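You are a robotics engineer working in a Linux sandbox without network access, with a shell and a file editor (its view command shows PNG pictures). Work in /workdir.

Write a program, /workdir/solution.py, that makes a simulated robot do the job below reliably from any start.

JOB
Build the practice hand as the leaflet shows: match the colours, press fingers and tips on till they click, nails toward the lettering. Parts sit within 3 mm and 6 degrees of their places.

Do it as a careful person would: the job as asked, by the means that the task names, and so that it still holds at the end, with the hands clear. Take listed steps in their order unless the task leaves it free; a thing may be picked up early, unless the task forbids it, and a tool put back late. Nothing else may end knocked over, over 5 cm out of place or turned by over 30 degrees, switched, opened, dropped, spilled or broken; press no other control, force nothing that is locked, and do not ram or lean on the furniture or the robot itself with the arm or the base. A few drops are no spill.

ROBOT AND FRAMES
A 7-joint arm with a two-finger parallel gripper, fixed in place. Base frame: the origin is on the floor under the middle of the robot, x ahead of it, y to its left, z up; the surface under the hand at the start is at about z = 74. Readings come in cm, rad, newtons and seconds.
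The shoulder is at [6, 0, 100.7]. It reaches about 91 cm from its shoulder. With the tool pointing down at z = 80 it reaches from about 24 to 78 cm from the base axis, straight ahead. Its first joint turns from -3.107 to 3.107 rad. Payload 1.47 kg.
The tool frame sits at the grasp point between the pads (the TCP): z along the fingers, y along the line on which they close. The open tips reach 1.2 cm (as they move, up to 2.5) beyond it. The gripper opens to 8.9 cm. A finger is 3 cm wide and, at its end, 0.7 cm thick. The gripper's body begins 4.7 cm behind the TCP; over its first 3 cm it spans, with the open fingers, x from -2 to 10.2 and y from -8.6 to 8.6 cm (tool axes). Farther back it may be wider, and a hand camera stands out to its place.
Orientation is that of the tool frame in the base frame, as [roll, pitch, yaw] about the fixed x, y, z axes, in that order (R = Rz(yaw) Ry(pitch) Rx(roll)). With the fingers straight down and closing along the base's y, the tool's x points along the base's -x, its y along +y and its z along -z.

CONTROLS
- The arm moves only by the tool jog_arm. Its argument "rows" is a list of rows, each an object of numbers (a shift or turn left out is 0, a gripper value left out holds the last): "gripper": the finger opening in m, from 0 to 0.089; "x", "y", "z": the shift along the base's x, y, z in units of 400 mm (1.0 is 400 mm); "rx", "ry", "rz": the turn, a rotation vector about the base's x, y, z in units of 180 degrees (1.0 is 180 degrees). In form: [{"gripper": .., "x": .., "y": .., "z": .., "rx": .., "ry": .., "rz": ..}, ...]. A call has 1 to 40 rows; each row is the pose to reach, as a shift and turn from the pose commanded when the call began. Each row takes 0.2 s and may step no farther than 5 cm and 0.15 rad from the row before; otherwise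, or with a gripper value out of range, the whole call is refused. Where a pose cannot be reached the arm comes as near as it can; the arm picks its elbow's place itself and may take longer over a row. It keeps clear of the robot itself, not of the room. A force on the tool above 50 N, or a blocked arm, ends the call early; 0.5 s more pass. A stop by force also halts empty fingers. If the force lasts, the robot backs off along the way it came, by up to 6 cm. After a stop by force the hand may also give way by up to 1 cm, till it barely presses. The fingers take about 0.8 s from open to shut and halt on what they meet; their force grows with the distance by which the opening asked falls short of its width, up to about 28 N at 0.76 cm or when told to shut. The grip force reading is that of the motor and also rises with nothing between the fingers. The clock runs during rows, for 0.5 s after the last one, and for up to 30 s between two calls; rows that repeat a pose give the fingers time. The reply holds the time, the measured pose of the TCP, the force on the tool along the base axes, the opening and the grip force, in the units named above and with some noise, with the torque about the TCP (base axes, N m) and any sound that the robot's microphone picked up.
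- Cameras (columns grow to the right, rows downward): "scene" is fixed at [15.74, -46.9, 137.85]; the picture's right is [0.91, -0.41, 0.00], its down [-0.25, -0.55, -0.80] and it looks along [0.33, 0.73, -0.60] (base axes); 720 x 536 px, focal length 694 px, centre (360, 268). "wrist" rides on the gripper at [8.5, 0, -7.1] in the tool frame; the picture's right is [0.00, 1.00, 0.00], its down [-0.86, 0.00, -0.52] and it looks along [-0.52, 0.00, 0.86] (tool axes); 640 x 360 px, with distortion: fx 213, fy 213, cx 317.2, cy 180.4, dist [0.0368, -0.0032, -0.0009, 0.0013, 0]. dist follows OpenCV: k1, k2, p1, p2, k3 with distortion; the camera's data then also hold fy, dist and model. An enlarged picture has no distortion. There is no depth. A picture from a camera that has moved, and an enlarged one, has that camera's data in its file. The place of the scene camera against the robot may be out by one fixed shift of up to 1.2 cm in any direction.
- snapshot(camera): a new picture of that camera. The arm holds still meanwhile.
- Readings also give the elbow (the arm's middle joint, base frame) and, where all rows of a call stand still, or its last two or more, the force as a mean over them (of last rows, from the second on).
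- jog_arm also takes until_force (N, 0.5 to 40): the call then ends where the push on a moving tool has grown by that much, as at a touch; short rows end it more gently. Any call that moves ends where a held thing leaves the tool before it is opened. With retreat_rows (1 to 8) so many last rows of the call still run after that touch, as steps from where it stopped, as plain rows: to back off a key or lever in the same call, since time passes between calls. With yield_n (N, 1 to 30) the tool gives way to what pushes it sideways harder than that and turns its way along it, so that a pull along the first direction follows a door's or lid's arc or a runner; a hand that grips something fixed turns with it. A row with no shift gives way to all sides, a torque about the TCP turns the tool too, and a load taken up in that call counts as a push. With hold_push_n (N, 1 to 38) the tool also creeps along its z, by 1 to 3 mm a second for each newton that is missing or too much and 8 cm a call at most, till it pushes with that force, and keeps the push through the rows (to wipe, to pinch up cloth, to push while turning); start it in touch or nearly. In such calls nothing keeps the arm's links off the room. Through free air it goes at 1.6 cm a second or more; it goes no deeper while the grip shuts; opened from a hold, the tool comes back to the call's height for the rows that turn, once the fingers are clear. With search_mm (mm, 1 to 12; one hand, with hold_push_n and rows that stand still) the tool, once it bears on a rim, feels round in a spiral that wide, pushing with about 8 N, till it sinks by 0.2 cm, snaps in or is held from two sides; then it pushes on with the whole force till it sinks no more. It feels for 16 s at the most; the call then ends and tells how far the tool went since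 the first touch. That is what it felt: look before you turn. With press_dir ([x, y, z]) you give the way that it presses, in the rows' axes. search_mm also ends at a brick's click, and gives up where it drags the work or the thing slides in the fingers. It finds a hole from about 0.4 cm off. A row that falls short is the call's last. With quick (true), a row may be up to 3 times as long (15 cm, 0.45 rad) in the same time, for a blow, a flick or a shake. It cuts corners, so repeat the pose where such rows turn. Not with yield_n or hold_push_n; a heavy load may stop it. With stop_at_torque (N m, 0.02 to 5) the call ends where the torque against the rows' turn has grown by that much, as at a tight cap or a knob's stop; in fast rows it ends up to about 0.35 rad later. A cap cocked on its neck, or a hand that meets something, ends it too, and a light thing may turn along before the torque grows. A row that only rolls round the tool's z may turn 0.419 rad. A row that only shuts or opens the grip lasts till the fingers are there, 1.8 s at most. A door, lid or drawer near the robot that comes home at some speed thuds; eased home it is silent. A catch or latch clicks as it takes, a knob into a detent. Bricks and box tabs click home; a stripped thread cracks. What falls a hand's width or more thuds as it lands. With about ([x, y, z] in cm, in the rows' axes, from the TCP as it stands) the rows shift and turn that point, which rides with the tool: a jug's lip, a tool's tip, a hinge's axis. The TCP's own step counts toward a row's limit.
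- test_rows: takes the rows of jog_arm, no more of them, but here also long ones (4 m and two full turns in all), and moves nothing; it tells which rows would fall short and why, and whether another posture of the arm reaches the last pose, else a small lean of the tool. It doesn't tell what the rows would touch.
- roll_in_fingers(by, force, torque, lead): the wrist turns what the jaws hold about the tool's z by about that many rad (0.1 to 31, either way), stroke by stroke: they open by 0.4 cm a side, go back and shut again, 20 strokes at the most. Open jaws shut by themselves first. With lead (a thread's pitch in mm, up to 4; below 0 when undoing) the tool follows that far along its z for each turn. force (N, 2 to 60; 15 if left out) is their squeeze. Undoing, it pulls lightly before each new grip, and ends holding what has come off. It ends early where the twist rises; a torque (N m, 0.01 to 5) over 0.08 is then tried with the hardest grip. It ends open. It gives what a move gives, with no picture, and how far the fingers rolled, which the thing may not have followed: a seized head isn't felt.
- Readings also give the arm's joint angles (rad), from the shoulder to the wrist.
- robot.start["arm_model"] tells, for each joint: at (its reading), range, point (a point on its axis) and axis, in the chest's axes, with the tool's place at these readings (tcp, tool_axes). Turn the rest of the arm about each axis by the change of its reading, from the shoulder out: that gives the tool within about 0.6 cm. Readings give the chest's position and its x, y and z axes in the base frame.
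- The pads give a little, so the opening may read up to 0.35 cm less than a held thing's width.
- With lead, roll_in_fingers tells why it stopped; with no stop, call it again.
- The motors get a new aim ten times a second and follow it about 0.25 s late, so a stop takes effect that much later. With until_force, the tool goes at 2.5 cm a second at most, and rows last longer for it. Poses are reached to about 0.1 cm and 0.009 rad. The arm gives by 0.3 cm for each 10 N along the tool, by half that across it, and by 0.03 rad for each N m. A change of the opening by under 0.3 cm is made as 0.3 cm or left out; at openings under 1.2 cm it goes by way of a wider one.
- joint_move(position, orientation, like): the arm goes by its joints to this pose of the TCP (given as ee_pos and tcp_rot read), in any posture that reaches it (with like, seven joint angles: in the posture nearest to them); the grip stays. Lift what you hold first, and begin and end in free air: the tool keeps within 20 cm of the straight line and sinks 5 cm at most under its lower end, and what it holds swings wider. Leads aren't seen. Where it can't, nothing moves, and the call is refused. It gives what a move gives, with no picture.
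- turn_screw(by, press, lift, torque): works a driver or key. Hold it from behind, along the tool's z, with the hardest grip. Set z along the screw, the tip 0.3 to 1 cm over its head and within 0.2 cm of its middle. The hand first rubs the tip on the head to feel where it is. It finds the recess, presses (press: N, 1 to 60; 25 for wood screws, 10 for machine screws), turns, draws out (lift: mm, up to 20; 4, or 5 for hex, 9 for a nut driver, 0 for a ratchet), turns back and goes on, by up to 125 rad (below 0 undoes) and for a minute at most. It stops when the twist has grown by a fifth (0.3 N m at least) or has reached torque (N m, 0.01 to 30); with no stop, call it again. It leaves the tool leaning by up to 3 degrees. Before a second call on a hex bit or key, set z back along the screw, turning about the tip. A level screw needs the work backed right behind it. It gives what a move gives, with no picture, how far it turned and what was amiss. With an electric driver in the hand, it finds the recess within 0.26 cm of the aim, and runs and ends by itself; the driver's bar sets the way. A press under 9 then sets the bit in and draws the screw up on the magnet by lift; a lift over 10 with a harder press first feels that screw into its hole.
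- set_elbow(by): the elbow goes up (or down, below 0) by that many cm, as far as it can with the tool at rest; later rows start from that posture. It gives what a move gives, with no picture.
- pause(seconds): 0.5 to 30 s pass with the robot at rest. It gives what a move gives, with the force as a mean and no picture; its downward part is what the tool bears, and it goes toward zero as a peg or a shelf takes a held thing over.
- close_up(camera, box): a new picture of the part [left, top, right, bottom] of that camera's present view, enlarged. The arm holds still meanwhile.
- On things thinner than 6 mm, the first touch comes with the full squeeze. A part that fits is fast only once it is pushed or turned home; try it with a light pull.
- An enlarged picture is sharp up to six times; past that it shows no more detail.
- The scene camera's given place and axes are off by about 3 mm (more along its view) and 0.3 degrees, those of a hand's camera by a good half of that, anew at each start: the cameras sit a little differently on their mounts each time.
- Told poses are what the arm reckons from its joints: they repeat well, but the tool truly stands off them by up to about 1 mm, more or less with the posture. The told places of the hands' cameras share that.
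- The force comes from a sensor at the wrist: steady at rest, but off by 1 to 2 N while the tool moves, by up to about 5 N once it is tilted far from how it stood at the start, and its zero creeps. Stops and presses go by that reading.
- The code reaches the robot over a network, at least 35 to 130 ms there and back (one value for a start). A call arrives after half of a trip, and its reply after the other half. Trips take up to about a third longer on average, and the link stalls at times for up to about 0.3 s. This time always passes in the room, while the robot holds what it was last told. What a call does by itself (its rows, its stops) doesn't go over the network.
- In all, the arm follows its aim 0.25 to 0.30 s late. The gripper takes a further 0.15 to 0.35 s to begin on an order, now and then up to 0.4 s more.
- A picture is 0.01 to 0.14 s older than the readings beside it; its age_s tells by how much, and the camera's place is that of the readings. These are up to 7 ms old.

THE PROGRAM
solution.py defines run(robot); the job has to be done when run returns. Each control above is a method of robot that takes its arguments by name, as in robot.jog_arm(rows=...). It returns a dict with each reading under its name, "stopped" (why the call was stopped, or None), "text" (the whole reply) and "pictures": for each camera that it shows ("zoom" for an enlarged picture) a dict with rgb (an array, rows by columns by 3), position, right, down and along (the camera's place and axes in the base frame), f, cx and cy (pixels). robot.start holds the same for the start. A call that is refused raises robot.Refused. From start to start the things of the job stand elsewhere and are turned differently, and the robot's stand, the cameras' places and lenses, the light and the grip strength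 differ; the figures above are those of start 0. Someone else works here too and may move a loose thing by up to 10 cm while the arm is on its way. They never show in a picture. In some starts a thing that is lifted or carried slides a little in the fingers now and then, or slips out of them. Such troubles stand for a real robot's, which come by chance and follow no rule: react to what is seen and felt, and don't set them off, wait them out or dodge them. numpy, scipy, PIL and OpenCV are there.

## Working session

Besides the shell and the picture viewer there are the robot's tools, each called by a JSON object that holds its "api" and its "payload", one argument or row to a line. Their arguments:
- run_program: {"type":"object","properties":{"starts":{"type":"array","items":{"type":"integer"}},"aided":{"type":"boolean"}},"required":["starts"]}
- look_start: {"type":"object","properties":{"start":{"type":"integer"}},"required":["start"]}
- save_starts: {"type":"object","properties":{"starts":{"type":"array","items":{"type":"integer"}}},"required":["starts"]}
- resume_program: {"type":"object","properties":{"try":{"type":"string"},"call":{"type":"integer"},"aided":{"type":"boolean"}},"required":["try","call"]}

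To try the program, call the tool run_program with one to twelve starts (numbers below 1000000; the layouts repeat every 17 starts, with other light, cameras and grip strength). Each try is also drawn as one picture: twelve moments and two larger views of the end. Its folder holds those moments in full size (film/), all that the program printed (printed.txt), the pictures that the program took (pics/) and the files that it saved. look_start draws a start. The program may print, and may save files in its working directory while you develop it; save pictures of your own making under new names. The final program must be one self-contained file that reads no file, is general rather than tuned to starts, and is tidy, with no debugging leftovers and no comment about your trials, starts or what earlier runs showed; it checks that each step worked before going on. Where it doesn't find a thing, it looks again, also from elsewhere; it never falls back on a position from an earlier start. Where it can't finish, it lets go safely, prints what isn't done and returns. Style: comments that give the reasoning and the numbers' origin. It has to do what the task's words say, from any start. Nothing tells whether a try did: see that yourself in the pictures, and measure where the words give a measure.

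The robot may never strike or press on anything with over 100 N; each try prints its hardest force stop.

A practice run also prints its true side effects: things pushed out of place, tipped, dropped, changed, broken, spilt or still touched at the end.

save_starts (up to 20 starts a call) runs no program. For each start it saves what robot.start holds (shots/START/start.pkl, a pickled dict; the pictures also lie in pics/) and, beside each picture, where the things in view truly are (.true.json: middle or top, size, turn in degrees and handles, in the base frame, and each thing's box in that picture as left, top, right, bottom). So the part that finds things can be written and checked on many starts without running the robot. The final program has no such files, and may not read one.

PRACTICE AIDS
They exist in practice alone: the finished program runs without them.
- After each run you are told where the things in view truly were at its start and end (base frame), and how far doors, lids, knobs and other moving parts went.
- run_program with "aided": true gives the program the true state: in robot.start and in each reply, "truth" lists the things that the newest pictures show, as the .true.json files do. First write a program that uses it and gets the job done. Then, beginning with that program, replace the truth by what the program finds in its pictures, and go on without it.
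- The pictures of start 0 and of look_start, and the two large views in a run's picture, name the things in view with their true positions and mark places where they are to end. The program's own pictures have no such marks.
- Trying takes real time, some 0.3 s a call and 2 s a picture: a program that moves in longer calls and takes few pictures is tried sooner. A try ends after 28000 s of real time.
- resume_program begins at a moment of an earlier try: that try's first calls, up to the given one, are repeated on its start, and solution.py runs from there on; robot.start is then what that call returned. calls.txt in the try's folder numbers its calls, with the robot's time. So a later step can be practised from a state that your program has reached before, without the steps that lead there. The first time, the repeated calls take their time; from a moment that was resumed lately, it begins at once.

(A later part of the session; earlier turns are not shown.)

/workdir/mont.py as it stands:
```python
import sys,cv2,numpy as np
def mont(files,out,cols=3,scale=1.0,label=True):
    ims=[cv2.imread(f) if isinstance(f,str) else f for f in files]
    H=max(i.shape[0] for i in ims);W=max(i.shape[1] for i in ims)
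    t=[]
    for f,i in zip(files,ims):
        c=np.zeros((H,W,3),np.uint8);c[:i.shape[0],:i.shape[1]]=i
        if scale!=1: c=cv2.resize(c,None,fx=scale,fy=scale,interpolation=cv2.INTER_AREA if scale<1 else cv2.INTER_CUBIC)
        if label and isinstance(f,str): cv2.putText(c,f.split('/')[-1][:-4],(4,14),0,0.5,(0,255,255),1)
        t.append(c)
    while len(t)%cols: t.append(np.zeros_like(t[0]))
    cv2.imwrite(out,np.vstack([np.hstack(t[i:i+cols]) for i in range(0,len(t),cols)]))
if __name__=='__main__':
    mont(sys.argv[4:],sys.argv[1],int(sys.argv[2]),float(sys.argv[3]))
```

View /workdir/view/a.png

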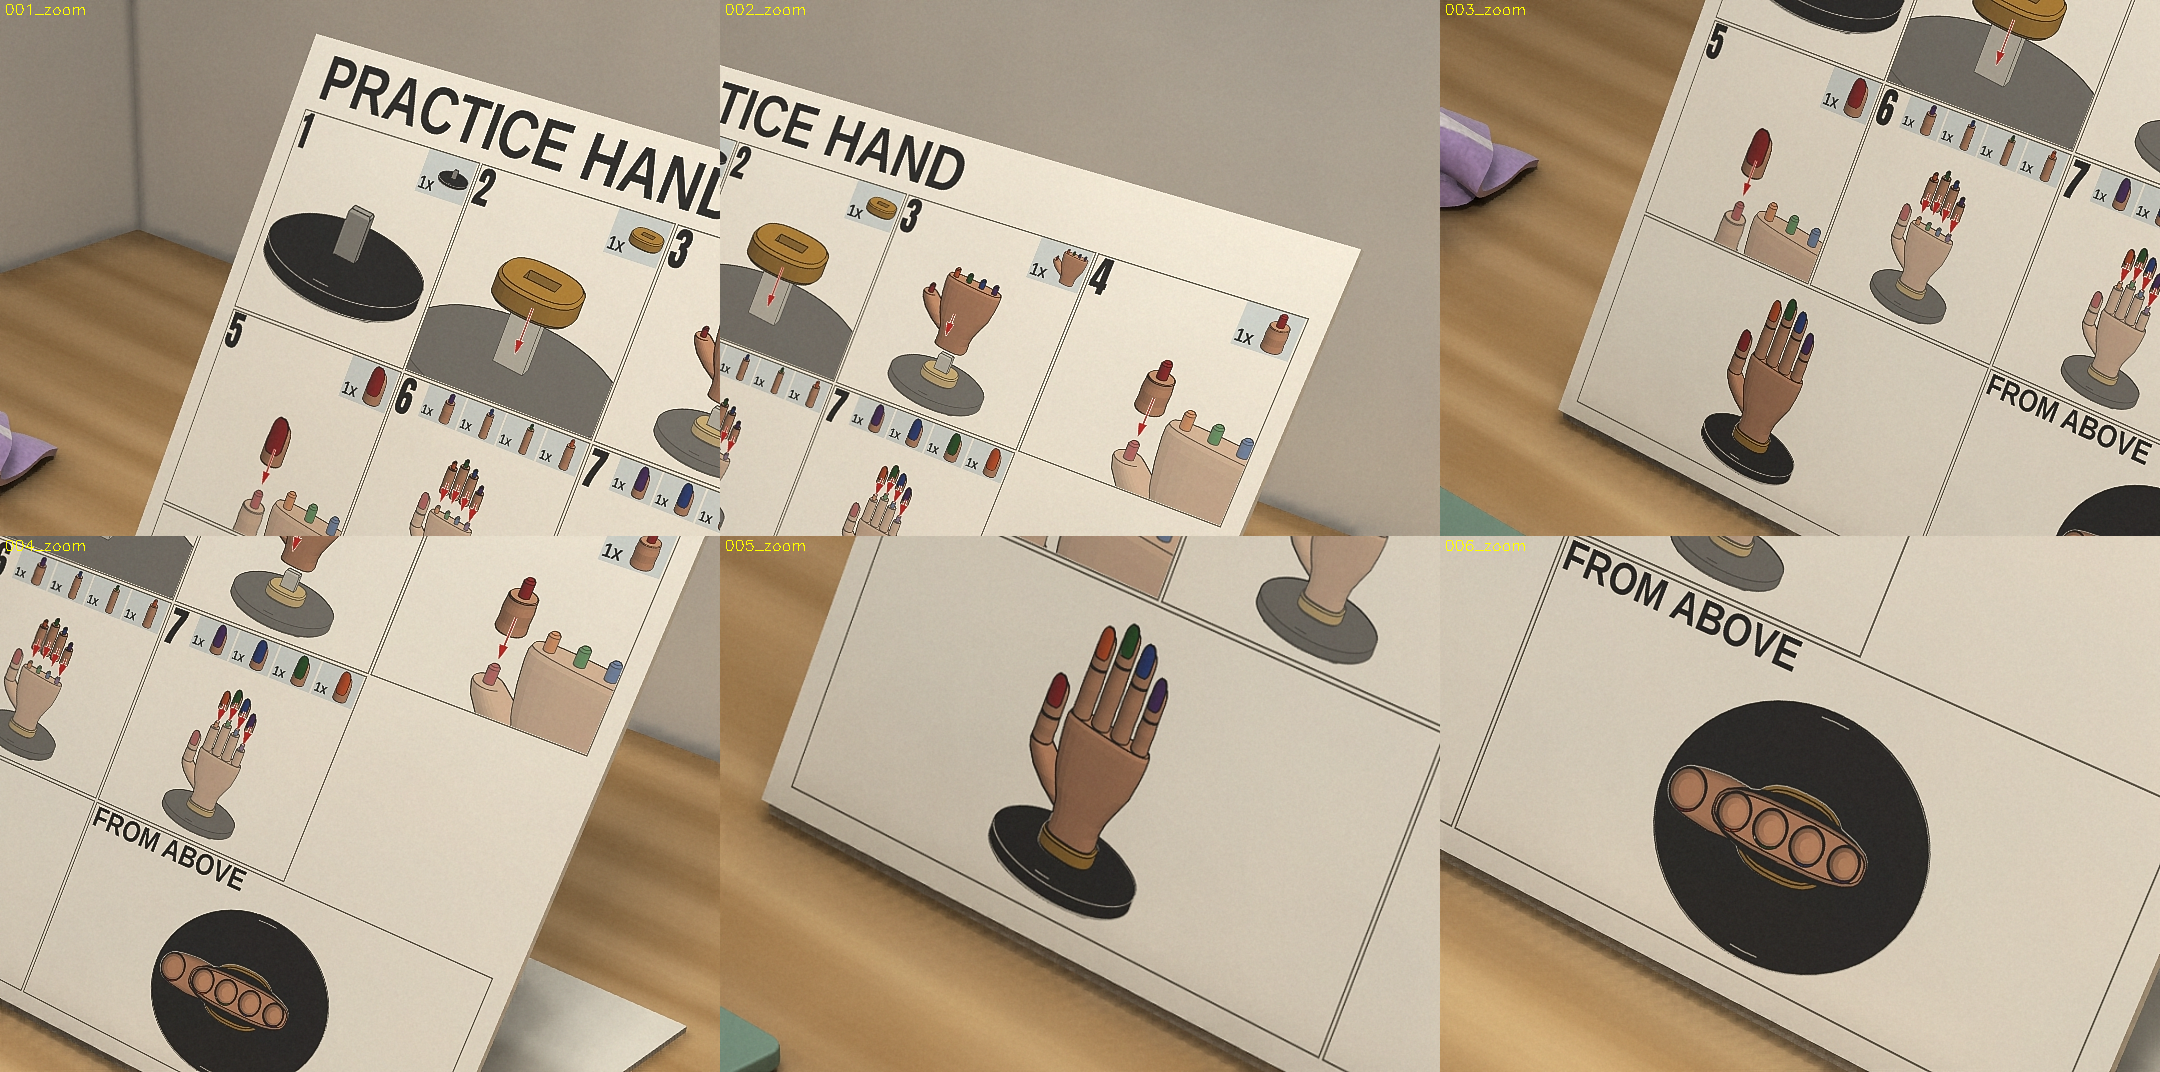

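View /workdir/view/b.png

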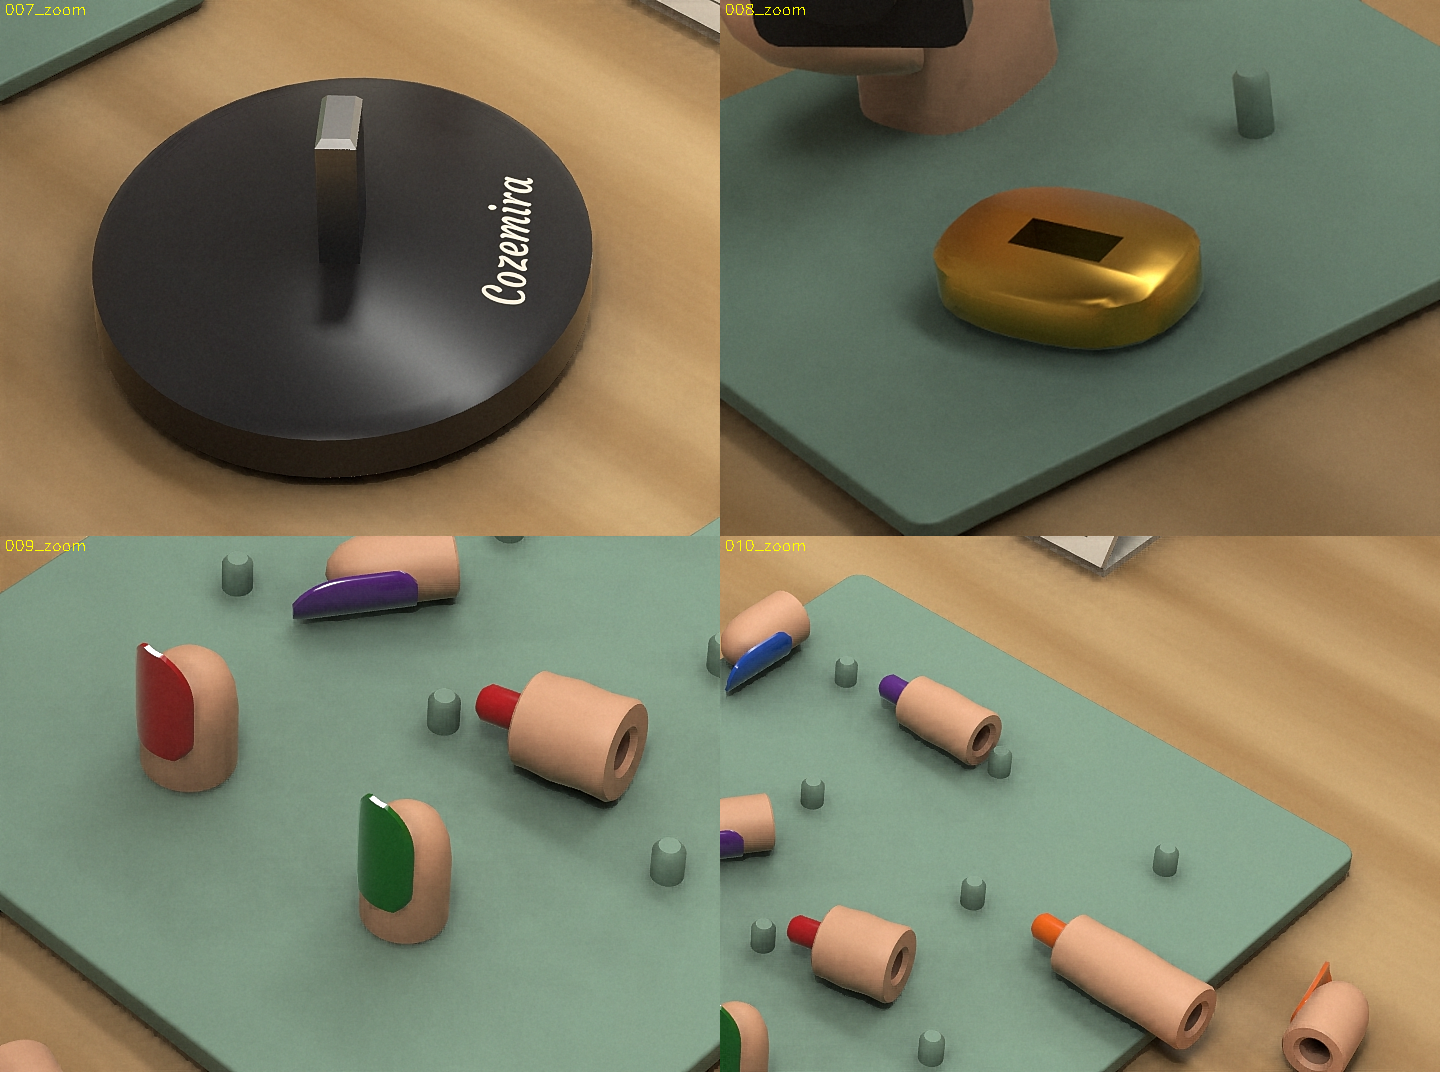

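```bash
cd /workdir
cat > solution.py <<'EOF'
import numpy as np, time, os
from scipy.spatial.transform import Rotation as Rot
def pose(r): return np.array(r['ee_pos']), Rot.from_euler('xyz', r['tcp_rot']).as_matrix()
def run(robot):
    print(os.getcwd())
    st={'r':robot.start}
    def go(p,R,g=None,n=None,**kw):
        p0,R0=pose(st['r']); d=np.array(p)-p0; w=Rot.from_matrix(R@R0.T).as_rotvec()
        n=n or int(max(1,np.ceil(np.linalg.norm(d)/4.5),np.ceil(np.linalg.norm(w)/0.14)))
        rows=[]
        for i in range(1,n+1):
            f=i/n; row=dict(zip(('x','y','z','rx','ry','rz'),map(float,list(d*f/40)+list(w*f/np.pi))))
            if g is not None: row['gripper']=g/100
            rows.append(row)
        t=time.time(); r=robot.jog_arm(rows=rows,**kw); st['r']=r
        p1,R1=pose(r)
        print('rows',n,'real %.2f'%(time.time()-t),'t',r['time_s'],'err',np.round(p1-p,2),np.round(Rot.from_matrix(R1@R.T).as_rotvec(),4),r['opening'],r['wrist_force'],r['stopped'],list(r['pictures']))
        return r
    def look(cam,box=None):
        t=time.time()
        r=robot.snapshot(camera=cam) if box is None else robot.close_up(camera=cam,box=box)
        print('pic real %.2f'%(time.time()-t)); return r
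    D=np.diag([-1.,1,-1])
    def ori(yaw,tilt=0): return Rot.from_euler('z',yaw,degrees=True).as_matrix()@Rot.from_euler('y',tilt,degrees=True).as_matrix()@D
    r=go([40,25,100],ori(0)); print(r['text']); print({k:v for k,v in r.items() if k not in('pictures','text','truth')})
    go([40,25,100],ori(0))
    def boxaround(p,half):
        c=robot.start['pictures']['scene']; d=np.array(p)-c['position']; z=d@c['along']
        u=c['cx']+c['f']*(d@c['right'])/z; v=c['cy']+c['f']*(d@c['down'])/z; h=c['f']*half/z
        return [int(u-h*1.34),int(max(0,v-h)),int(u+h*1.34),int(v+h)]
    for yaw,g in ((-20,8.9),(-20,2.0),(-110,8.9),(-110,2.0),(70,3.5)):
        go([42,12,88],ori(yaw),g); go([42,12,88],ori(yaw),g,n=3)
        look('scene',boxaround([42,12,97],15)); look('wrist')
    r=look('wrist',[213,120,427,240]); print({k:v for k,v in r['pictures']['zoom'].items() if k!='rgb'})
    r=look('wrist',[0,0,213,120]); print({k:v for k,v in r['pictures']['zoom'].items() if k!='rgb'})
    r=look('wrist',[200,100,300,300]); print({k:(v if k!='rgb' else v.shape) for k,v in r['pictures']['zoom'].items()})
    print(robot.test_rows(rows=[dict(x=0.5),dict(x=1.5)]))
    t=time.time(); r=robot.joint_move(position=[45,20,100],orientation=[3.14,0.5,3.14]); print(time.time()-t, r['text'])
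EOF
```

```text
(no output)
```

{"api": "run_program", "payload": {
  "starts": [0],
  "aided": true
}}

```text
start 0: the program ran to its end; ended at 28 s after 27 calls; force stops 0; side effects: none; picture: runs/003_start0/film.png
truly, at the start (base frame, cm): hand base middle [44.6, 25.9, 76.7], turned -130.0 degrees; wrist ring middle [55.6, 42.6, 75.5], turned 13.0 degrees; plastic palm middle [54.2, 54.1, 79.8], turned -83.0 degrees; plastic thumb middle [52.5, 1.3, 75.8], turned -45.0 degrees; red nailed fingertip middle [48.2, -0.4, 75.7], turned 47.0 degrees; orange pegged finger middle [39.0, 1.1, 75.7], turned 152.0 degrees; orange nailed fingertip middle [49.1, -5.4, 75.6], turned -12.0 degrees; green pegged finger middle [54.8, 7.4, 75.7], turned -150.0 degrees; green nailed fingertip middle [50.5, -11.1, 74.9], turned 48.0 degrees; blue pegged finger middle [55.8, -3.0, 77.7], turned -90.0 degrees; blue nailed fingertip middle [42.8, 11.9, 75.6], turned 88.0 degrees; purple pegged finger middle [50.8, 6.0, 76.7], turned -90.0 degrees; purple nailed fingertip middle [55.1, -13.2, 74.7], turned 38.0 degrees; parts board middle [48.0, 47.5, 75.2], turned -90.0 degrees
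truly, at the end (base frame, cm): hand base middle [44.6, 25.9, 76.7], turned -130.0 degrees; wrist ring middle [55.6, 42.6, 75.5], turned 13.0 degrees; plastic palm middle [54.2, 54.1, 79.8], turned -83.0 degrees; plastic thumb middle [52.5, 1.3, 75.8], turned -45.0 degrees; red nailed fingertip middle [48.2, -0.4, 75.7], turned 47.0 degrees; orange pegged finger middle [39.0, 1.1, 75.7], turned 152.0 degrees; orange nailed fingertip middle [49.1, -5.4, 75.6], turned -12.0 degrees; green pegged finger middle [54.8, 7.4, 75.7], turned -150.0 degrees; green nailed fingertip middle [50.5, -11.1, 74.9], turned 48.0 degrees; blue pegged finger middle [55.8, -3.0, 77.7], turned -90.0 degrees; blue nailed fingertip middle [42.8, 11.9, 75.6], turned 88.0 degrees; purple pegged finger middle [50.8, 6.0, 76.7], turned -90.0 degrees; purple nailed fingertip middle [55.1, -13.2, 74.7], turned 38.0 degrees; parts board middle [48.0, 3.0, 74.8], turned -90.0 degrees; practice hand leaflet middle [74.7, 16.5, 87.3], turned -83.0 degrees; parts board middle [48.0, 47.5, 75.2], turned -90.0 degrees
name': 'wrist ring', 'centre': [55.6, 42.6, 75.5], 'size': [5.8, 4.4, 1.4], 'yaw': 13.0, 'tilt': 0, 'foot_top_z': [74.8, 76.2]}, {'name': 'plastic palm', 'centre': [54.2, 54.1, 79.8], 'size': [11.8, 3.6, 10.1], 'yaw': -83.0, 'tilt': 0, 'foot_top_z': [74.8, 84.9]}, {'name': 'plastic thumb', 'centre': [52.5, 1.3, 75.8], 'size': [2.2, 2.2, 3.3], 'yaw': -45.0, 'tilt': 94, 'foot_top_z': [74.4, 77.2]}, {'name': 'red nailed fingertip', 'centre': [48.2, -0.4, 75.7], 'size': [2.0, 2.1, 3.6], 'yaw': 47.0, 'tilt': 93, 'foot_top_z': [74.4, 77.1]}, {'name': 'orange pegged finger', 'centre': [39.0, 1.1, 75.7], 'size': [1.9, 1.9, 5.3], 'yaw': 152.0, 'tilt': 91, 'foot_top_z': [74.7, 76.8]}, {'name': 'orange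 nailed fingertip', 'centre': [49.1, -5.4, 75.6], 'size': [1.8, 1.9, 3.6], 'yaw': -12.0, 'tilt': 92, 'foot_top_z': [74.4, 76.8]}, {'name': 'green pegged finger', 'centre': [54.8, 7.4, 75.7], 'size': [1.9, 1.9, 6.5], 'yaw': -150.0, 'tilt': 91, 'foot_top_z': [74.4, 77.0]}, {'name': 'green nailed fingertip', 'centre': [50.5, -11.1, 74.9], 'size': [1.8, 1.9, 3.6], 'yaw': 48.0, 'tilt': 92, 'foot_top_z': [73.6, 76.1]}, {'name': 'blue pegged finger', 'centre': [55.8, -3.0, 77.7], 'size': [1.9, 1.9, 5.8], 'yaw': -90.0, 'tilt': 0, 'foot_top_z': [74.8, 80.6]}, {'name': 'blue nailed fingertip', 'centre': [42.8, 11.9, 75.6], 'size': [1.8, 1.9, 3.6], 'yaw': 88.0, 'tilt': 92, 'foot_top_z': [74.4, 76.8]}, {'name': 'purple pegged finger', 'centre': [50.8, 6.0, 76.7], 'size': [1.8, 1.8, 3.9], 'yaw': -90.0, 'tilt': 0, 'foot_top_z': [74.8, 78.7]}, {'name': 'purple nailed fingertip', 'centre': [55.1, -13.2, 74.7], 'size': [1.6, 1.7, 3.6], 'yaw': 38.0, 'tilt': 92, 'foot_top_z': [73.7, 75.8]}, {'name': 'parts board', 'centre': [48.0, 3.0, 74.8], 'size': [19.0, 25.0, 1.6], 'yaw': -90.0, 'tilt': 0, 'foot_top_z': [74.0, 75.6]}, {'name': 'practice hand leaflet', 'centre': [74.7, 16.5, 87.3], 'size': [42.0, 19.3, 26.5], 'yaw': -83.0, 'tilt': 0, 'foot_top_z': [74.0, 100.5]}, {'name': 'parts board', 'centre': [48.0, 47.5, 75.2], 'size': [18.0, 20.0, 2.4], 'yaw': -90.0, 'tilt': 0, 'foot_top_z': [74.0, 76.4]}], 'pictures': {}}
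2.603046417236328 time_s: 28.1
ee_pos: [45.03, 19.96, 100.06]
tcp_rot: [3.14, 0.499, 3.142]
wrist_force: [1.2, 0.7, -0.1]
ft_torque: [-0.09, 0.21, -0.08]
opening: 3.53
grip_force: 0.0
joint angles: [0.827, -0.414, -0.248, 2.485, -0.576, 0.707, -2.187]
elbow: [2.08, -6.11, 129.6]
chest position: [-0.02, 0.0, 100.7]
chest axes: [[1.0, 0.0, 0.0], [0.0, 1.0, 0.0], [0.0, 0.0, 1.0]]
```

```bash
cd /workdir; cut -c1-420 runs/003_start0/printed.txt; ls runs/003_start0/pics | grep png | tr '\n' ' '; python3 mont.py view/a.png 3 0.9 $(ls runs/003_start0/pics/*zoom.png | head -6); pip list 2>/dev/null | head -40; which gcc g++ cc
```

```text
/workdir/runs/003_start0
rows 4 real 0.67 t 1.4 err [-0.03 -0.01  0.03] [0.0016 0.     0.0016] 8.88 [0.2, -0.2, 0.3] None []
time_s: 1.4
ee_pos: [39.97, 24.99, 100.03]
tcp_rot: [3.14, 0.0, -3.14]
wrist_force: [0.2, -0.2, 0.3]
ft_torque: [0.01, 0.04, 0.0]
opening: 8.88
grip_force: 0.1
joint angles: [0.761, -0.182, -0.119, 2.138, -0.021, 1.183, -2.492]
elbow: [6.29, -0.6, 130.48]
joints allow a turn about the tool's z of: [5.585, -0.524]
chest position: [-0.02, 0.0, 100.7]
chest axes: [[1.0, 0.0, 0.0], [0.0, 1.0, 0.0], [0.0, 0.0, 1.0]]
{'stopped': None, 'time_s': 1.4, 'ee_pos': [39.97, 24.99, 100.03], 'tcp_rot': [3.14, 0.0, -3.14], 'wrist_force': [0.2, -0.2, 0.3], 'ft_torque': [0.01, 0.04, 0.0], 'opening': 8.88, 'grip_force': 0.1, 'joint angles': [0.761, -0.182, -0.119, 2.138, -0.021, 1.183, -2.492], 'elbow': [6.29, -0.6, 130.48], "joints allow a turn about the tool's z of": [5.585, -0.524], 'chest position': [-0.02, 0.0, 100.7], 'chest axes': [[1.
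rows 1 real 0.37 t 2.3 err [-0.02 -0.03  0.03] [-0.0006 -0.      0.0016] 8.88 [0.1, 0.0, 0.3] None []
rows 4 real 0.71 t 3.8 err [ 0.03 -0.07 -0.04] [ 0.0013  0.0048 -0.0035] 8.88 [0.0, 0.0, 0.5] None []
rows 3 real 0.55 t 5.1 err [-0.01  0.05 -0.05] [-0.0021 -0.0046 -0.0015] 8.88 [0.2, 0.0, 0.4] None []
pic real 0.56
pic real 0.38
rows 1 real 0.63 t 6.7 err [0.02 0.04 0.08] [ 0.0019  0.0036 -0.0015] 1.99 [0.1, -0.1, 0.2] None []
rows 3 real 0.54 t 7.9 err [ 0.   -0.01 -0.05] [-0.003  -0.0064 -0.0015] 1.99 [-0.1, -0.2, 0.4] None []
pic real 0.62
pic real 0.41
rows 12 real 1.33 t 11.1 err [ 0.04 -0.03 -0.02] [-0.0013  0.0022  0.0013] 8.88 [0.1, -0.1, 0.1] None []
rows 3 real 0.67 t 12.3 err [-0.06  0.02 -0.03] [ 0.0071 -0.0009  0.0053] 8.88 [0.3, 0.0, 0.2] None []
pic real 0.44
pic real 0.37
rows 1 real 0.58 t 13.9 err [0.   0.   0.08] [-0.0035 -0.0036 -0.0017] 2.04 [0.0, -0.1, 0.4] None []
rows 3 real 0.53 t 15.2 err [ 0.01 -0.01 -0.02] [-0.0006  0.0041 -0.0017] 2.04 [0.4, 0.0, 0.1] None []
pic real 0.42
pic real 0.36
rows 23 real 2.31 t 20.5 err [0.02 0.02 0.  ] [ 0.0005  0.0015 -0.0011] 3.53 [0.0, 0.2, 0.4] None []
rows 3 real 0.67 t 21.8 err [ 0.04  0.02 -0.02] [ 0.0005  0.0015 -0.0011] 3.53 [0.0, 0.0, 0.3] None []
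pic real 0.44
pic real 0.39
pic real 0.31
{'position': array([39.11,  3.95, 95.01]), 'right': array([-9.398e-01,  3.418e-01,  6.000e-04]), 'down': array([0.293 , 0.8048, 0.5163]), 'along': array([ 0.1759,  0.4853, -0.8565]), 'f': 637.7, 'cx': 312.3, 'cy': 180.1, 'age_s': 0.022}
pic real 0.32
{'position': array([39.11,  3.95, 95.01]), 'right': array([-9.398e-01,  3.418e-01,  6.000e-04]), 'down': array([0.293 , 0.8048, 0.5163]), 'along': array([ 0.1759,  0.4853, -0.8565]), 'f': 645.8, 'cx': 928.5, 'cy': 530.1, 'age_s': 0.035}
pic real 0.32
{'position': array([39.11,  3.95, 95.01]), 'right': array([-9.398e-01,  3.418e-01,  6.000e-04]), 'down': array([0.293 , 0.8048, 0.5163]), 'along': array([ 0.176 ,  0.4853, -0.8565]), 'f': 384.9, 'cx': 440.4, 'cy': 144.3, 'age_s': 0.016, 'rgb': (358, 640, 3)}
{'stopped': None, 'text': 'would fall short: row 2 (row 2: the arm is stretched; short by 25.7 cm and 0.0 rad; no clear posture reaches the last pose from here)', 'would fall short': 'row 2 (row 2: the arm is stretched; short by 25.7 cm and 0.0 rad; no clear posture reaches the last pose from here)', 'truth': [{'name': 'hand base', 'centre': [44.6, 25.9, 76.7], 'size': [15.5, 12.4, 5.4], 'yaw': -130.0, 'tilt': 0, 'fo
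2.603046417236328 time_s: 28.1
ee_pos: [45.03, 19.96, 100.06]
tcp_rot: [3.14, 0.499, 3.142]
wrist_force: [1.2, 0.7, -0.1]
ft_torque: [-0.09, 0.21, -0.08]
opening: 3.53
grip_force: 0.0
joint angles: [0.827, -0.414, -0.248, 2.485, -0.576, 0.707, -2.187]
elbow: [2.08, -6.11, 129.6]
chest position: [-0.02, 0.0, 100.7]
chest axes: [[1.0, 0.0, 0.0], [0.0, 1.0, 0.0], [0.0, 0.0, 1.0]]
000_scene.png 000_wrist.png 006_zoom.png 007_wrist.png 010_zoom.png 011_wrist.png 015_zoom.png 016_wrist.png 019_zoom.png 020_wrist.png 024_zoom.png 025_wrist.png 026_zoom.png 027_zoom.png 028_zoom.png which: no gcc in (/usr/local/sbin:/usr/local/bin:/usr/sbin:/usr/bin:/sbin:/bin)
which: no g++ in (/usr/local/sbin:/usr/local/bin:/usr/sbin:/usr/bin:/sbin:/bin)
which: no cc in (/usr/local/sbin:/usr/local/bin:/usr/sbin:/usr/bin:/sbin:/bin)
```

View /workdir/view/a.png

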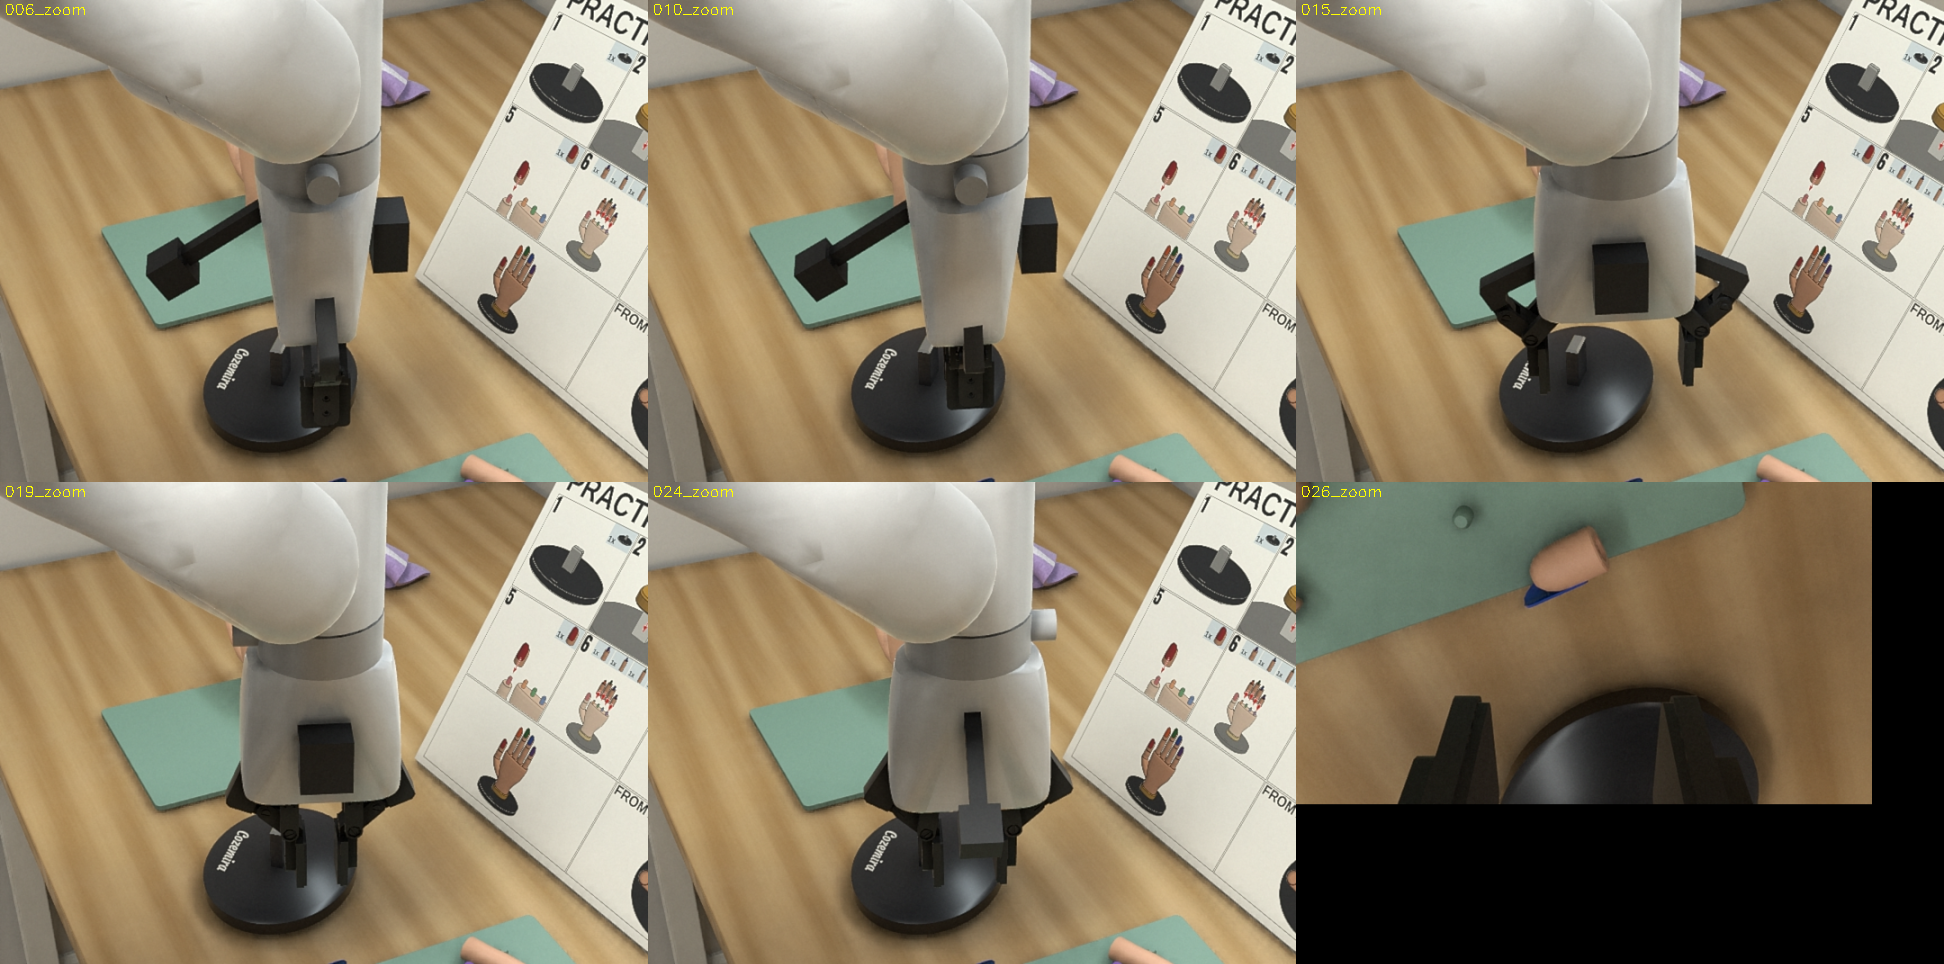

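```bash
cd /workdir; mkdir -p src exp; cat > exp/lib.py <<'EOF'
import numpy as np, time, os, cv2, pickle
from scipy.spatial.transform import Rotation as Rot
D=np.diag([-1.,1,-1])
def ori(yaw,tilt=0): return Rot.from_euler('z',yaw,degrees=True).as_matrix()@Rot.from_euler('y',tilt,degrees=True).as_matrix()@D
def pose(r): return np.array(r['ee_pos']), Rot.from_euler('xyz', r['tcp_rot']).as_matrix()
class Bot:
    def __init__(s,robot):
        s.robot=robot; s.r=robot.start; s.log=[]
        s.truth={t['name']:t for t in robot.start.get('truth',[])}
        s.cam=np.array([8.5,0,-7.1]); s.camR=np.array([[0,1,0],[-.8553,0,-.5181],[-.5181,0,.8553]])
        s.scene=robot.start['pictures'].get('scene')
    def upd(s,r):
        s.r=r
        for t in r.get('truth',[]): s.truth[t['name']]=t
        return r
    @property
    def p(s): return pose(s.r)[0]
    @property
    def R(s): return pose(s.r)[1]
    def go(s,p=None,R=None,g=None,n=None,hold=0,say=None,**kw):
        p0,R0=pose(s.r); p=p0 if p is None else np.array(p,float); R=R0 if R is None else R
        d=p-p0; w=Rot.from_matrix(R@R0.T).as_rotvec()
        n=n or int(max(1,np.ceil(np.linalg.norm(d)/4.5),np.ceil(np.linalg.norm(w)/0.14)))
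        rows=[]
        for i in list(range(1,n+1))+[n]*hold:
            f=i/n; row=dict(zip(('x','y','z','rx','ry','rz'),map(float,list(d*f/40)+list(w*f/np.pi))))
            if g is not None: row['gripper']=g/100
            rows.append(row)
        r=s.upd(s.robot.jog_arm(rows=rows,**kw))
        if say or r['stopped'] or np.linalg.norm(s.p-p)>0.3: s.say(say or 'go',p)
        return r
    def say(s,tag,p=None):
        r=s.r; known=('stopped','time_s','ee_pos','tcp_rot','wrist_force','ft_torque','opening','grip_force','joint angles','elbow','chest position','chest axes','text','truth','pictures',"joints allow a turn about the tool's z of")
        print(tag,'t',r['time_s'],'p',r['ee_pos'],'err',None if p is None else np.round(s.p-p,2),'F',r['wrist_force'],'T',r['ft_torque'],'open',r['opening'],r['grip_force'],r['stopped'],{k:v for k,v in r.items() if k not in known})
    def jm(s,p,R,like=None):
        kw={} if like is None else dict(like=list(map(float,like)))
        r=s.upd(s.robot.joint_move(position=list(map(float,p)),orientation=list(map(float,Rot.from_matrix(R).as_euler('xyz'))),**kw)); return r
    def zoom(s,P,half,cam='wrist',tag=''):
        P=np.array(P,float)
        if cam=='wrist':
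            d=s.camR@(s.R.T@(P-s.p)-s.cam); f,cx,cy,W,H=213,317.2,180.4,640,360
            x=d[:2]/d[2]; x=x*(1+0.0368*(x@x)-0.0032*(x@x)**2)
        else:
            c=s.scene; d=np.array([c['right'],c['down'],c['along']])@(P-c['position']); f,cx,cy,W,H=c['f'],c['cx'],c['cy'],720,536; x=d[:2]/d[2]
        u,v=cx+f*x[0],cy+f*x[1]; h=min(H/2,max(H/12,f*half/d[2])); w=h*W/H
        u=np.clip(u,w,W-w); v=np.clip(v,h,H-h)
        r=s.upd(s.robot.close_up(camera=cam,box=[float(u-w),float(v-h),float(u+w),float(v+h)]))
        s.log.append(dict(tag=tag,cam=cam,pic=r['pictures']['zoom'],p=s.p,R=s.R,opening=r['opening'],truth=r.get('truth'),q=r['joint angles']))
        return r['pictures']['zoom']
    def save(s): pickle.dump(s.log,open('log.pkl','wb'))
EOF
cat > exp/e1.py <<'EOF'
def run(robot):
    b=Bot(robot)
    names=[n for n in b.truth if 'finger' in n or 'thumb' in n]
    b.go([45,5,100],ori(0))
    for yaw,off in ((0,0),(0,8),(90,8),(-25,0)):
        R=ori(yaw); b.go([45,5,96],R)
        for n in names:
            c=np.array(b.truth[n]['centre'])
            cam=c+[0,0,0]+R[:,0]*off; cam[2]=92
            b.go(cam-R@b.cam,R); b.zoom(c,b.truth[n]['size'][2]*0.55,tag=n)
    for n,z in (('hand base',94),('wrist ring',97),('plastic palm',98)):
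        c=np.array(b.truth[n]['centre'])
        for yaw,off in ((0,0),(0,10),(60,10),(120,10)):
            R=ori(yaw); cam=c+R[:,0]*off; cam[2]=z
            b.go(b.p*[1,1,0]+[0,0,95]); b.go((cam-R@b.cam)*[1,1,0]+[0,0,95],R); b.go(cam-R@b.cam,R)
            b.zoom(c,max(b.truth[n]['size'])*0.55,tag=n)
            if n!='wrist ring': b.zoom(c+[0,0,2.5 if n=='hand base' else 4.5],3,tag=n)
    b.save()
EOF
cat exp/lib.py exp/e1.py > solution.py
```

```text
(no output)
```

{"api": "run_program", "payload": {
  "starts": [0],
  "aided": true
}}

```text
start 0: the program crashed; ended at 8 s after 4 calls; force stops 0; side effects: none; picture: runs/004_start0/film.png
truly, at the start (base frame, cm): hand base middle [44.6, 25.9, 76.7], turned -130.0 degrees; wrist ring middle [55.6, 42.6, 75.5], turned 13.0 degrees; plastic palm middle [54.2, 54.1, 79.8], turned -83.0 degrees; plastic thumb middle [52.5, 1.3, 75.8], turned -45.0 degrees; red nailed fingertip middle [48.2, -0.4, 75.7], turned 47.0 degrees; orange pegged finger middle [39.0, 1.1, 75.7], turned 152.0 degrees; orange nailed fingertip middle [49.1, -5.4, 75.6], turned -12.0 degrees; green pegged finger middle [54.8, 7.4, 75.7], turned -150.0 degrees; green nailed fingertip middle [50.5, -11.1, 74.9], turned 48.0 degrees; blue pegged finger middle [55.8, -3.0, 77.7], turned -90.0 degrees; blue nailed fingertip middle [42.8, 11.9, 75.6], turned 88.0 degrees; purple pegged finger middle [50.8, 6.0, 76.7], turned -90.0 degrees; purple nailed fingertip middle [55.1, -13.2, 74.7], turned 38.0 degrees; parts board middle [48.0, 47.5, 75.2], turned -90.0 degrees
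truly, at the end (base frame, cm): hand base middle [44.6, 25.9, 76.7], turned -130.0 degrees; wrist ring middle [55.6, 42.6, 75.5], turned 13.0 degrees; plastic palm middle [54.2, 54.1, 79.8], turned -83.0 degrees; plastic thumb middle [52.5, 1.3, 75.8], turned -45.0 degrees; red nailed fingertip middle [48.2, -0.4, 75.7], turned 47.0 degrees; orange pegged finger middle [39.0, 1.1, 75.7], turned 152.0 degrees; orange nailed fingertip middle [49.1, -5.4, 75.6], turned -12.0 degrees; green pegged finger middle [54.8, 7.4, 75.7], turned -150.0 degrees; green nailed fingertip middle [50.5, -11.1, 74.9], turned 48.0 degrees; blue pegged finger middle [55.8, -3.0, 77.7], turned -90.0 degrees; blue nailed fingertip middle [42.8, 11.9, 75.6], turned 88.0 degrees; purple pegged finger middle [50.8, 6.0, 76.7], turned -90.0 degrees; purple nailed fingertip middle [55.1, -13.2, 74.7], turned 38.0 degrees; parts board middle [48.0, 3.0, 74.8], turned -90.0 degrees; practice hand leaflet middle [74.7, 16.5, 87.3], turned -83.0 degrees
Traceback (most recent call last):
  File "solution.py", line 60, in run
    b.go(cam-R@b.cam,R); b.zoom(c,b.truth[n]['size'][2]*0.55,tag=n)
                         ~~~~~~^^^^^^^^^^^^^^^^^^^^^^^^^^^^^^^^^^^^
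  File "solution.py", line 48, in zoom
    s.log.append(dict(tag=tag,cam=cam,pic=r['pictures']['zoom'],p=s.p,R=s.R,opening=r['opening'],truth=r.get('truth'),q=r['joint angles']))
                                                                  ^^^
  File "solution.py", line 17, in p
    def p(s): return pose(s.r)[0]
                     ~~~~^^^^^
  File "solution.py", line 5, in pose
    def pose(r): return np.array(r['ee_pos']), Rot.from_euler('xyz', r['tcp_rot']).as_matrix()
                                 ~^^^^^^^^^^
KeyError: 'ee_pos'
```

```bash
cd /workdir; python3 - <<'EOF'
s=open('exp/lib.py').read()
s=s.replace("        s.r=r\n","        if 'ee_pos' in r: s.r=r\n").replace("opening=r['opening'],truth=r.get('truth'),q=r['joint angles']","opening=s.r['opening'],truth=r.get('truth'),q=s.r['joint angles']")
open('exp/lib.py','w').write(s)
EOF
cat exp/lib.py exp/e1.py > solution.py
```

```text
(no output)
```

{"api": "run_program", "payload": {
  "starts": [0],
  "aided": true
}}

```text
start 0: the program ran to its end; ended at 125 s after 141 calls; force stops 0; side effects: none; picture: runs/005_start0/film.png
truly, at the start (base frame, cm): hand base middle [44.6, 25.9, 76.7], turned -130.0 degrees; wrist ring middle [55.6, 42.6, 75.5], turned 13.0 degrees; plastic palm middle [54.2, 54.1, 79.8], turned -83.0 degrees; plastic thumb middle [52.5, 1.3, 75.8], turned -45.0 degrees; red nailed fingertip middle [48.2, -0.4, 75.7], turned 47.0 degrees; orange pegged finger middle [39.0, 1.1, 75.7], turned 152.0 degrees; orange nailed fingertip middle [49.1, -5.4, 75.6], turned -12.0 degrees; green pegged finger middle [54.8, 7.4, 75.7], turned -150.0 degrees; green nailed fingertip middle [50.5, -11.1, 74.9], turned 48.0 degrees; blue pegged finger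 middle [55.8, -3.0, 77.7], turned -90.0 degrees; blue nailed fingertip middle [42.8, 11.9, 75.6], turned 88.0 degrees; purple pegged finger middle [50.8, 6.0, 76.7], turned -90.0 degrees; purple nailed fingertip middle [55.1, -13.2, 74.7], turned 38.0 degrees; parts board middle [48.0, 47.5, 75.2], turned -90.0 degrees
truly, at the end (base frame, cm): hand base middle [44.6, 25.9, 76.7], turned -130.0 degrees; wrist ring middle [55.6, 42.6, 75.5], turned 13.0 degrees; plastic palm middle [54.2, 54.1, 79.8], turned -83.0 degrees; plastic thumb middle [52.5, 1.3, 75.8], turned -45.0 degrees; red nailed fingertip middle [48.2, -0.4, 75.7], turned 47.0 degrees; orange pegged finger middle [39.0, 1.1, 75.7], turned 152.0 degrees; orange nailed fingertip middle [49.1, -5.4, 75.6], turned -12.0 degrees; green pegged finger middle [54.8, 7.4, 75.7], turned -150.0 degrees; green nailed fingertip middle [50.5, -11.1, 74.9], turned 48.0 degrees; blue pegged finger middle [55.8, -3.0, 77.7], turned -90.0 degrees; blue nailed fingertip middle [42.8, 11.9, 75.6], turned 88.0 degrees; purple pegged finger middle [50.8, 6.0, 76.7], turned -90.0 degrees; purple nailed fingertip middle [55.1, -13.2, 74.7], turned 38.0 degrees; parts board middle [48.0, 47.5, 75.2], turned -90.0 degrees; purple towel middle [71.8, 76.4, 76.3], its own corners [[63.9, 82.8, 74.3], [71.2, 71.1, 74.2], [82.8, 70.7, 74.3], [68.3, 84.6, 75.1]], 25% lying open; practice hand leaflet middle [74.7, 16.5, 87.3], turned -83.0 degrees
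0.01, 0.0] open 8.88 0.0 None {'out of reach, approached as far as the arm can': 'row 1 (row 1: joint 7 at its end (1 is at the shoulder); short by 0.7 cm and 0.14 rad)'}
go t 111.8 p [57.99, 46.2, 94.98] err [-4.71 -7.9  -0.02] F [-0.1, 0.2, 0.2] T [-0.02, -0.01, 0.0] open 8.88 0.0 None {'out of reach, approached as far as the arm can': 'row 4 (row 4: the arm is stretched; short by 0.9 cm and 0.07 rad)'}
go t 112.7 p [58.05, 46.24, 94.91] err [-4.65 -7.86  4.01] F [-0.1, -0.2, 0.4] T [0.03, -0.01, 0.0] open 8.88 0.1 None {'out of reach, approached as far as the arm can': 'row 1 (row 1: the arm is stretched; short by 1.9 cm and 0.122 rad)'}
go t 114.9 p [56.88, 47.69, 95.1] err [ 4.18 -6.41  0.1 ] F [0.2, 0.2, 0.4] T [-0.04, 0.02, 0.0] open 8.88 0.1 None {'out of reach, approached as far as the arm can': 'row 2 (row 2: the arm is stretched; short by 2.0 cm and 0.14 rad)'}
go t 116.3 p [54.69, 50.7, 92.93] err [ 1.99 -3.4   2.03] F [0.3, 0.0, 0.2] T [-0.01, 0.04, -0.01] open 8.88 0.0 None {'out of reach, approached as far as the arm can': 'row 3 (row 3: the arm is stretched; short by 2.3 cm and 0.14 rad)'}
go t 118.8 p [54.46, 50.51, 94.92] err [-0.23 -0.19 -0.08] F [-0.1, 0.2, 0.3] T [-0.02, -0.01, 0.0] open 8.88 0.0 None {}
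go t 119.7 p [54.46, 50.45, 95.01] err [ 1.01 -2.35  0.01] F [0.3, -0.1, 0.3] T [0.02, 0.05, -0.01] open 8.88 0.0 None {'out of reach, approached as far as the arm can': 'row 1 (row 1: the arm is stretched; short by 0.5 cm and 0.122 rad)'}
go t 121.3 p [53.6, 51.93, 92.21] err [ 0.15 -0.87  1.31] F [0.1, 0.3, 0.4] T [-0.05, 0.01, 0.0] open 8.88 0.1 None {'out of reach, approached as far as the arm can': 'row 5 (row 5: joint 7 at its end (1 is at the shoulder); short by 0.8 cm and 0.122 rad)'}
go t 122.3 p [53.59, 51.83, 93.42] err [-0.01 -0.1  -1.58] F [0.2, 0.0, 0.3] T [-0.01, 0.04, -0.01] open 8.88 0.0 None {'out of reach, approached as far as the arm can': 'row 1 (row 1: the arm is stretched; short by 1.6 cm and 0.0 rad)'}
go t 123.4 p [53.58, 51.85, 93.63] err [-1.37 -0.95 -1.37] F [0.1, 0.2, 0.1] T [-0.02, 0.01, 0.0] open 8.88 0.2 None {'out of reach, approached as far as the arm can': 'row 2 (row 2: joint 7 at its end (1 is at the shoulder); short by 0.3 cm and 0.122 rad)'}
go t 124.6 p [53.54, 51.82, 93.39] err [-1.41 -0.98  2.49] F [0.1, 0.1, 0.2] T [-0.01, 0.02, -0.01] open 8.88 0.1 None {'out of reach, approached as far as the arm can': 'row 1 (row 1: joint 7 at its end (1 is at the shoulder); short by 0.3 cm and 0.07 rad)'}
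```

```bash
cd /workdir; python3 -c "
import pickle,cv2,numpy as np
from mont import mont
L=pickle.load(open('runs/005_start0/log.pkl','rb'))
ims=[l['pic']['rgb'][:,:,::-1] for l in L]
print([(i,l['tag'],round(l['pic']['f'])) for i,l in enumerate(L)][:12])
mont([i[:,100:540] for i in ims[:10]]+[i[:,100:540] for i in ims[20:30]],'view/a.png',5,0.95)
mont([ims[i] for i in (40,41,42,43,45,47,48,49,52,53,55,57)],'view/b.png',3,0.9)
"
```

```text
[(0, 'plastic thumb', 1292), (1, 'red nailed fingertip', 1268), (2, 'orange pegged finger', 872), (3, 'orange nailed fingertip', 1292), (4, 'green pegged finger', 712), (5, 'green nailed fingertip', 1291), (6, 'blue pegged finger', 697), (7, 'blue nailed fingertip', 1285), (8, 'purple pegged finger', 1106), (9, 'purple nailed fingertip', 1292), (10, 'plastic thumb', 1274), (11, 'red nailed fingertip', 1276)]
```

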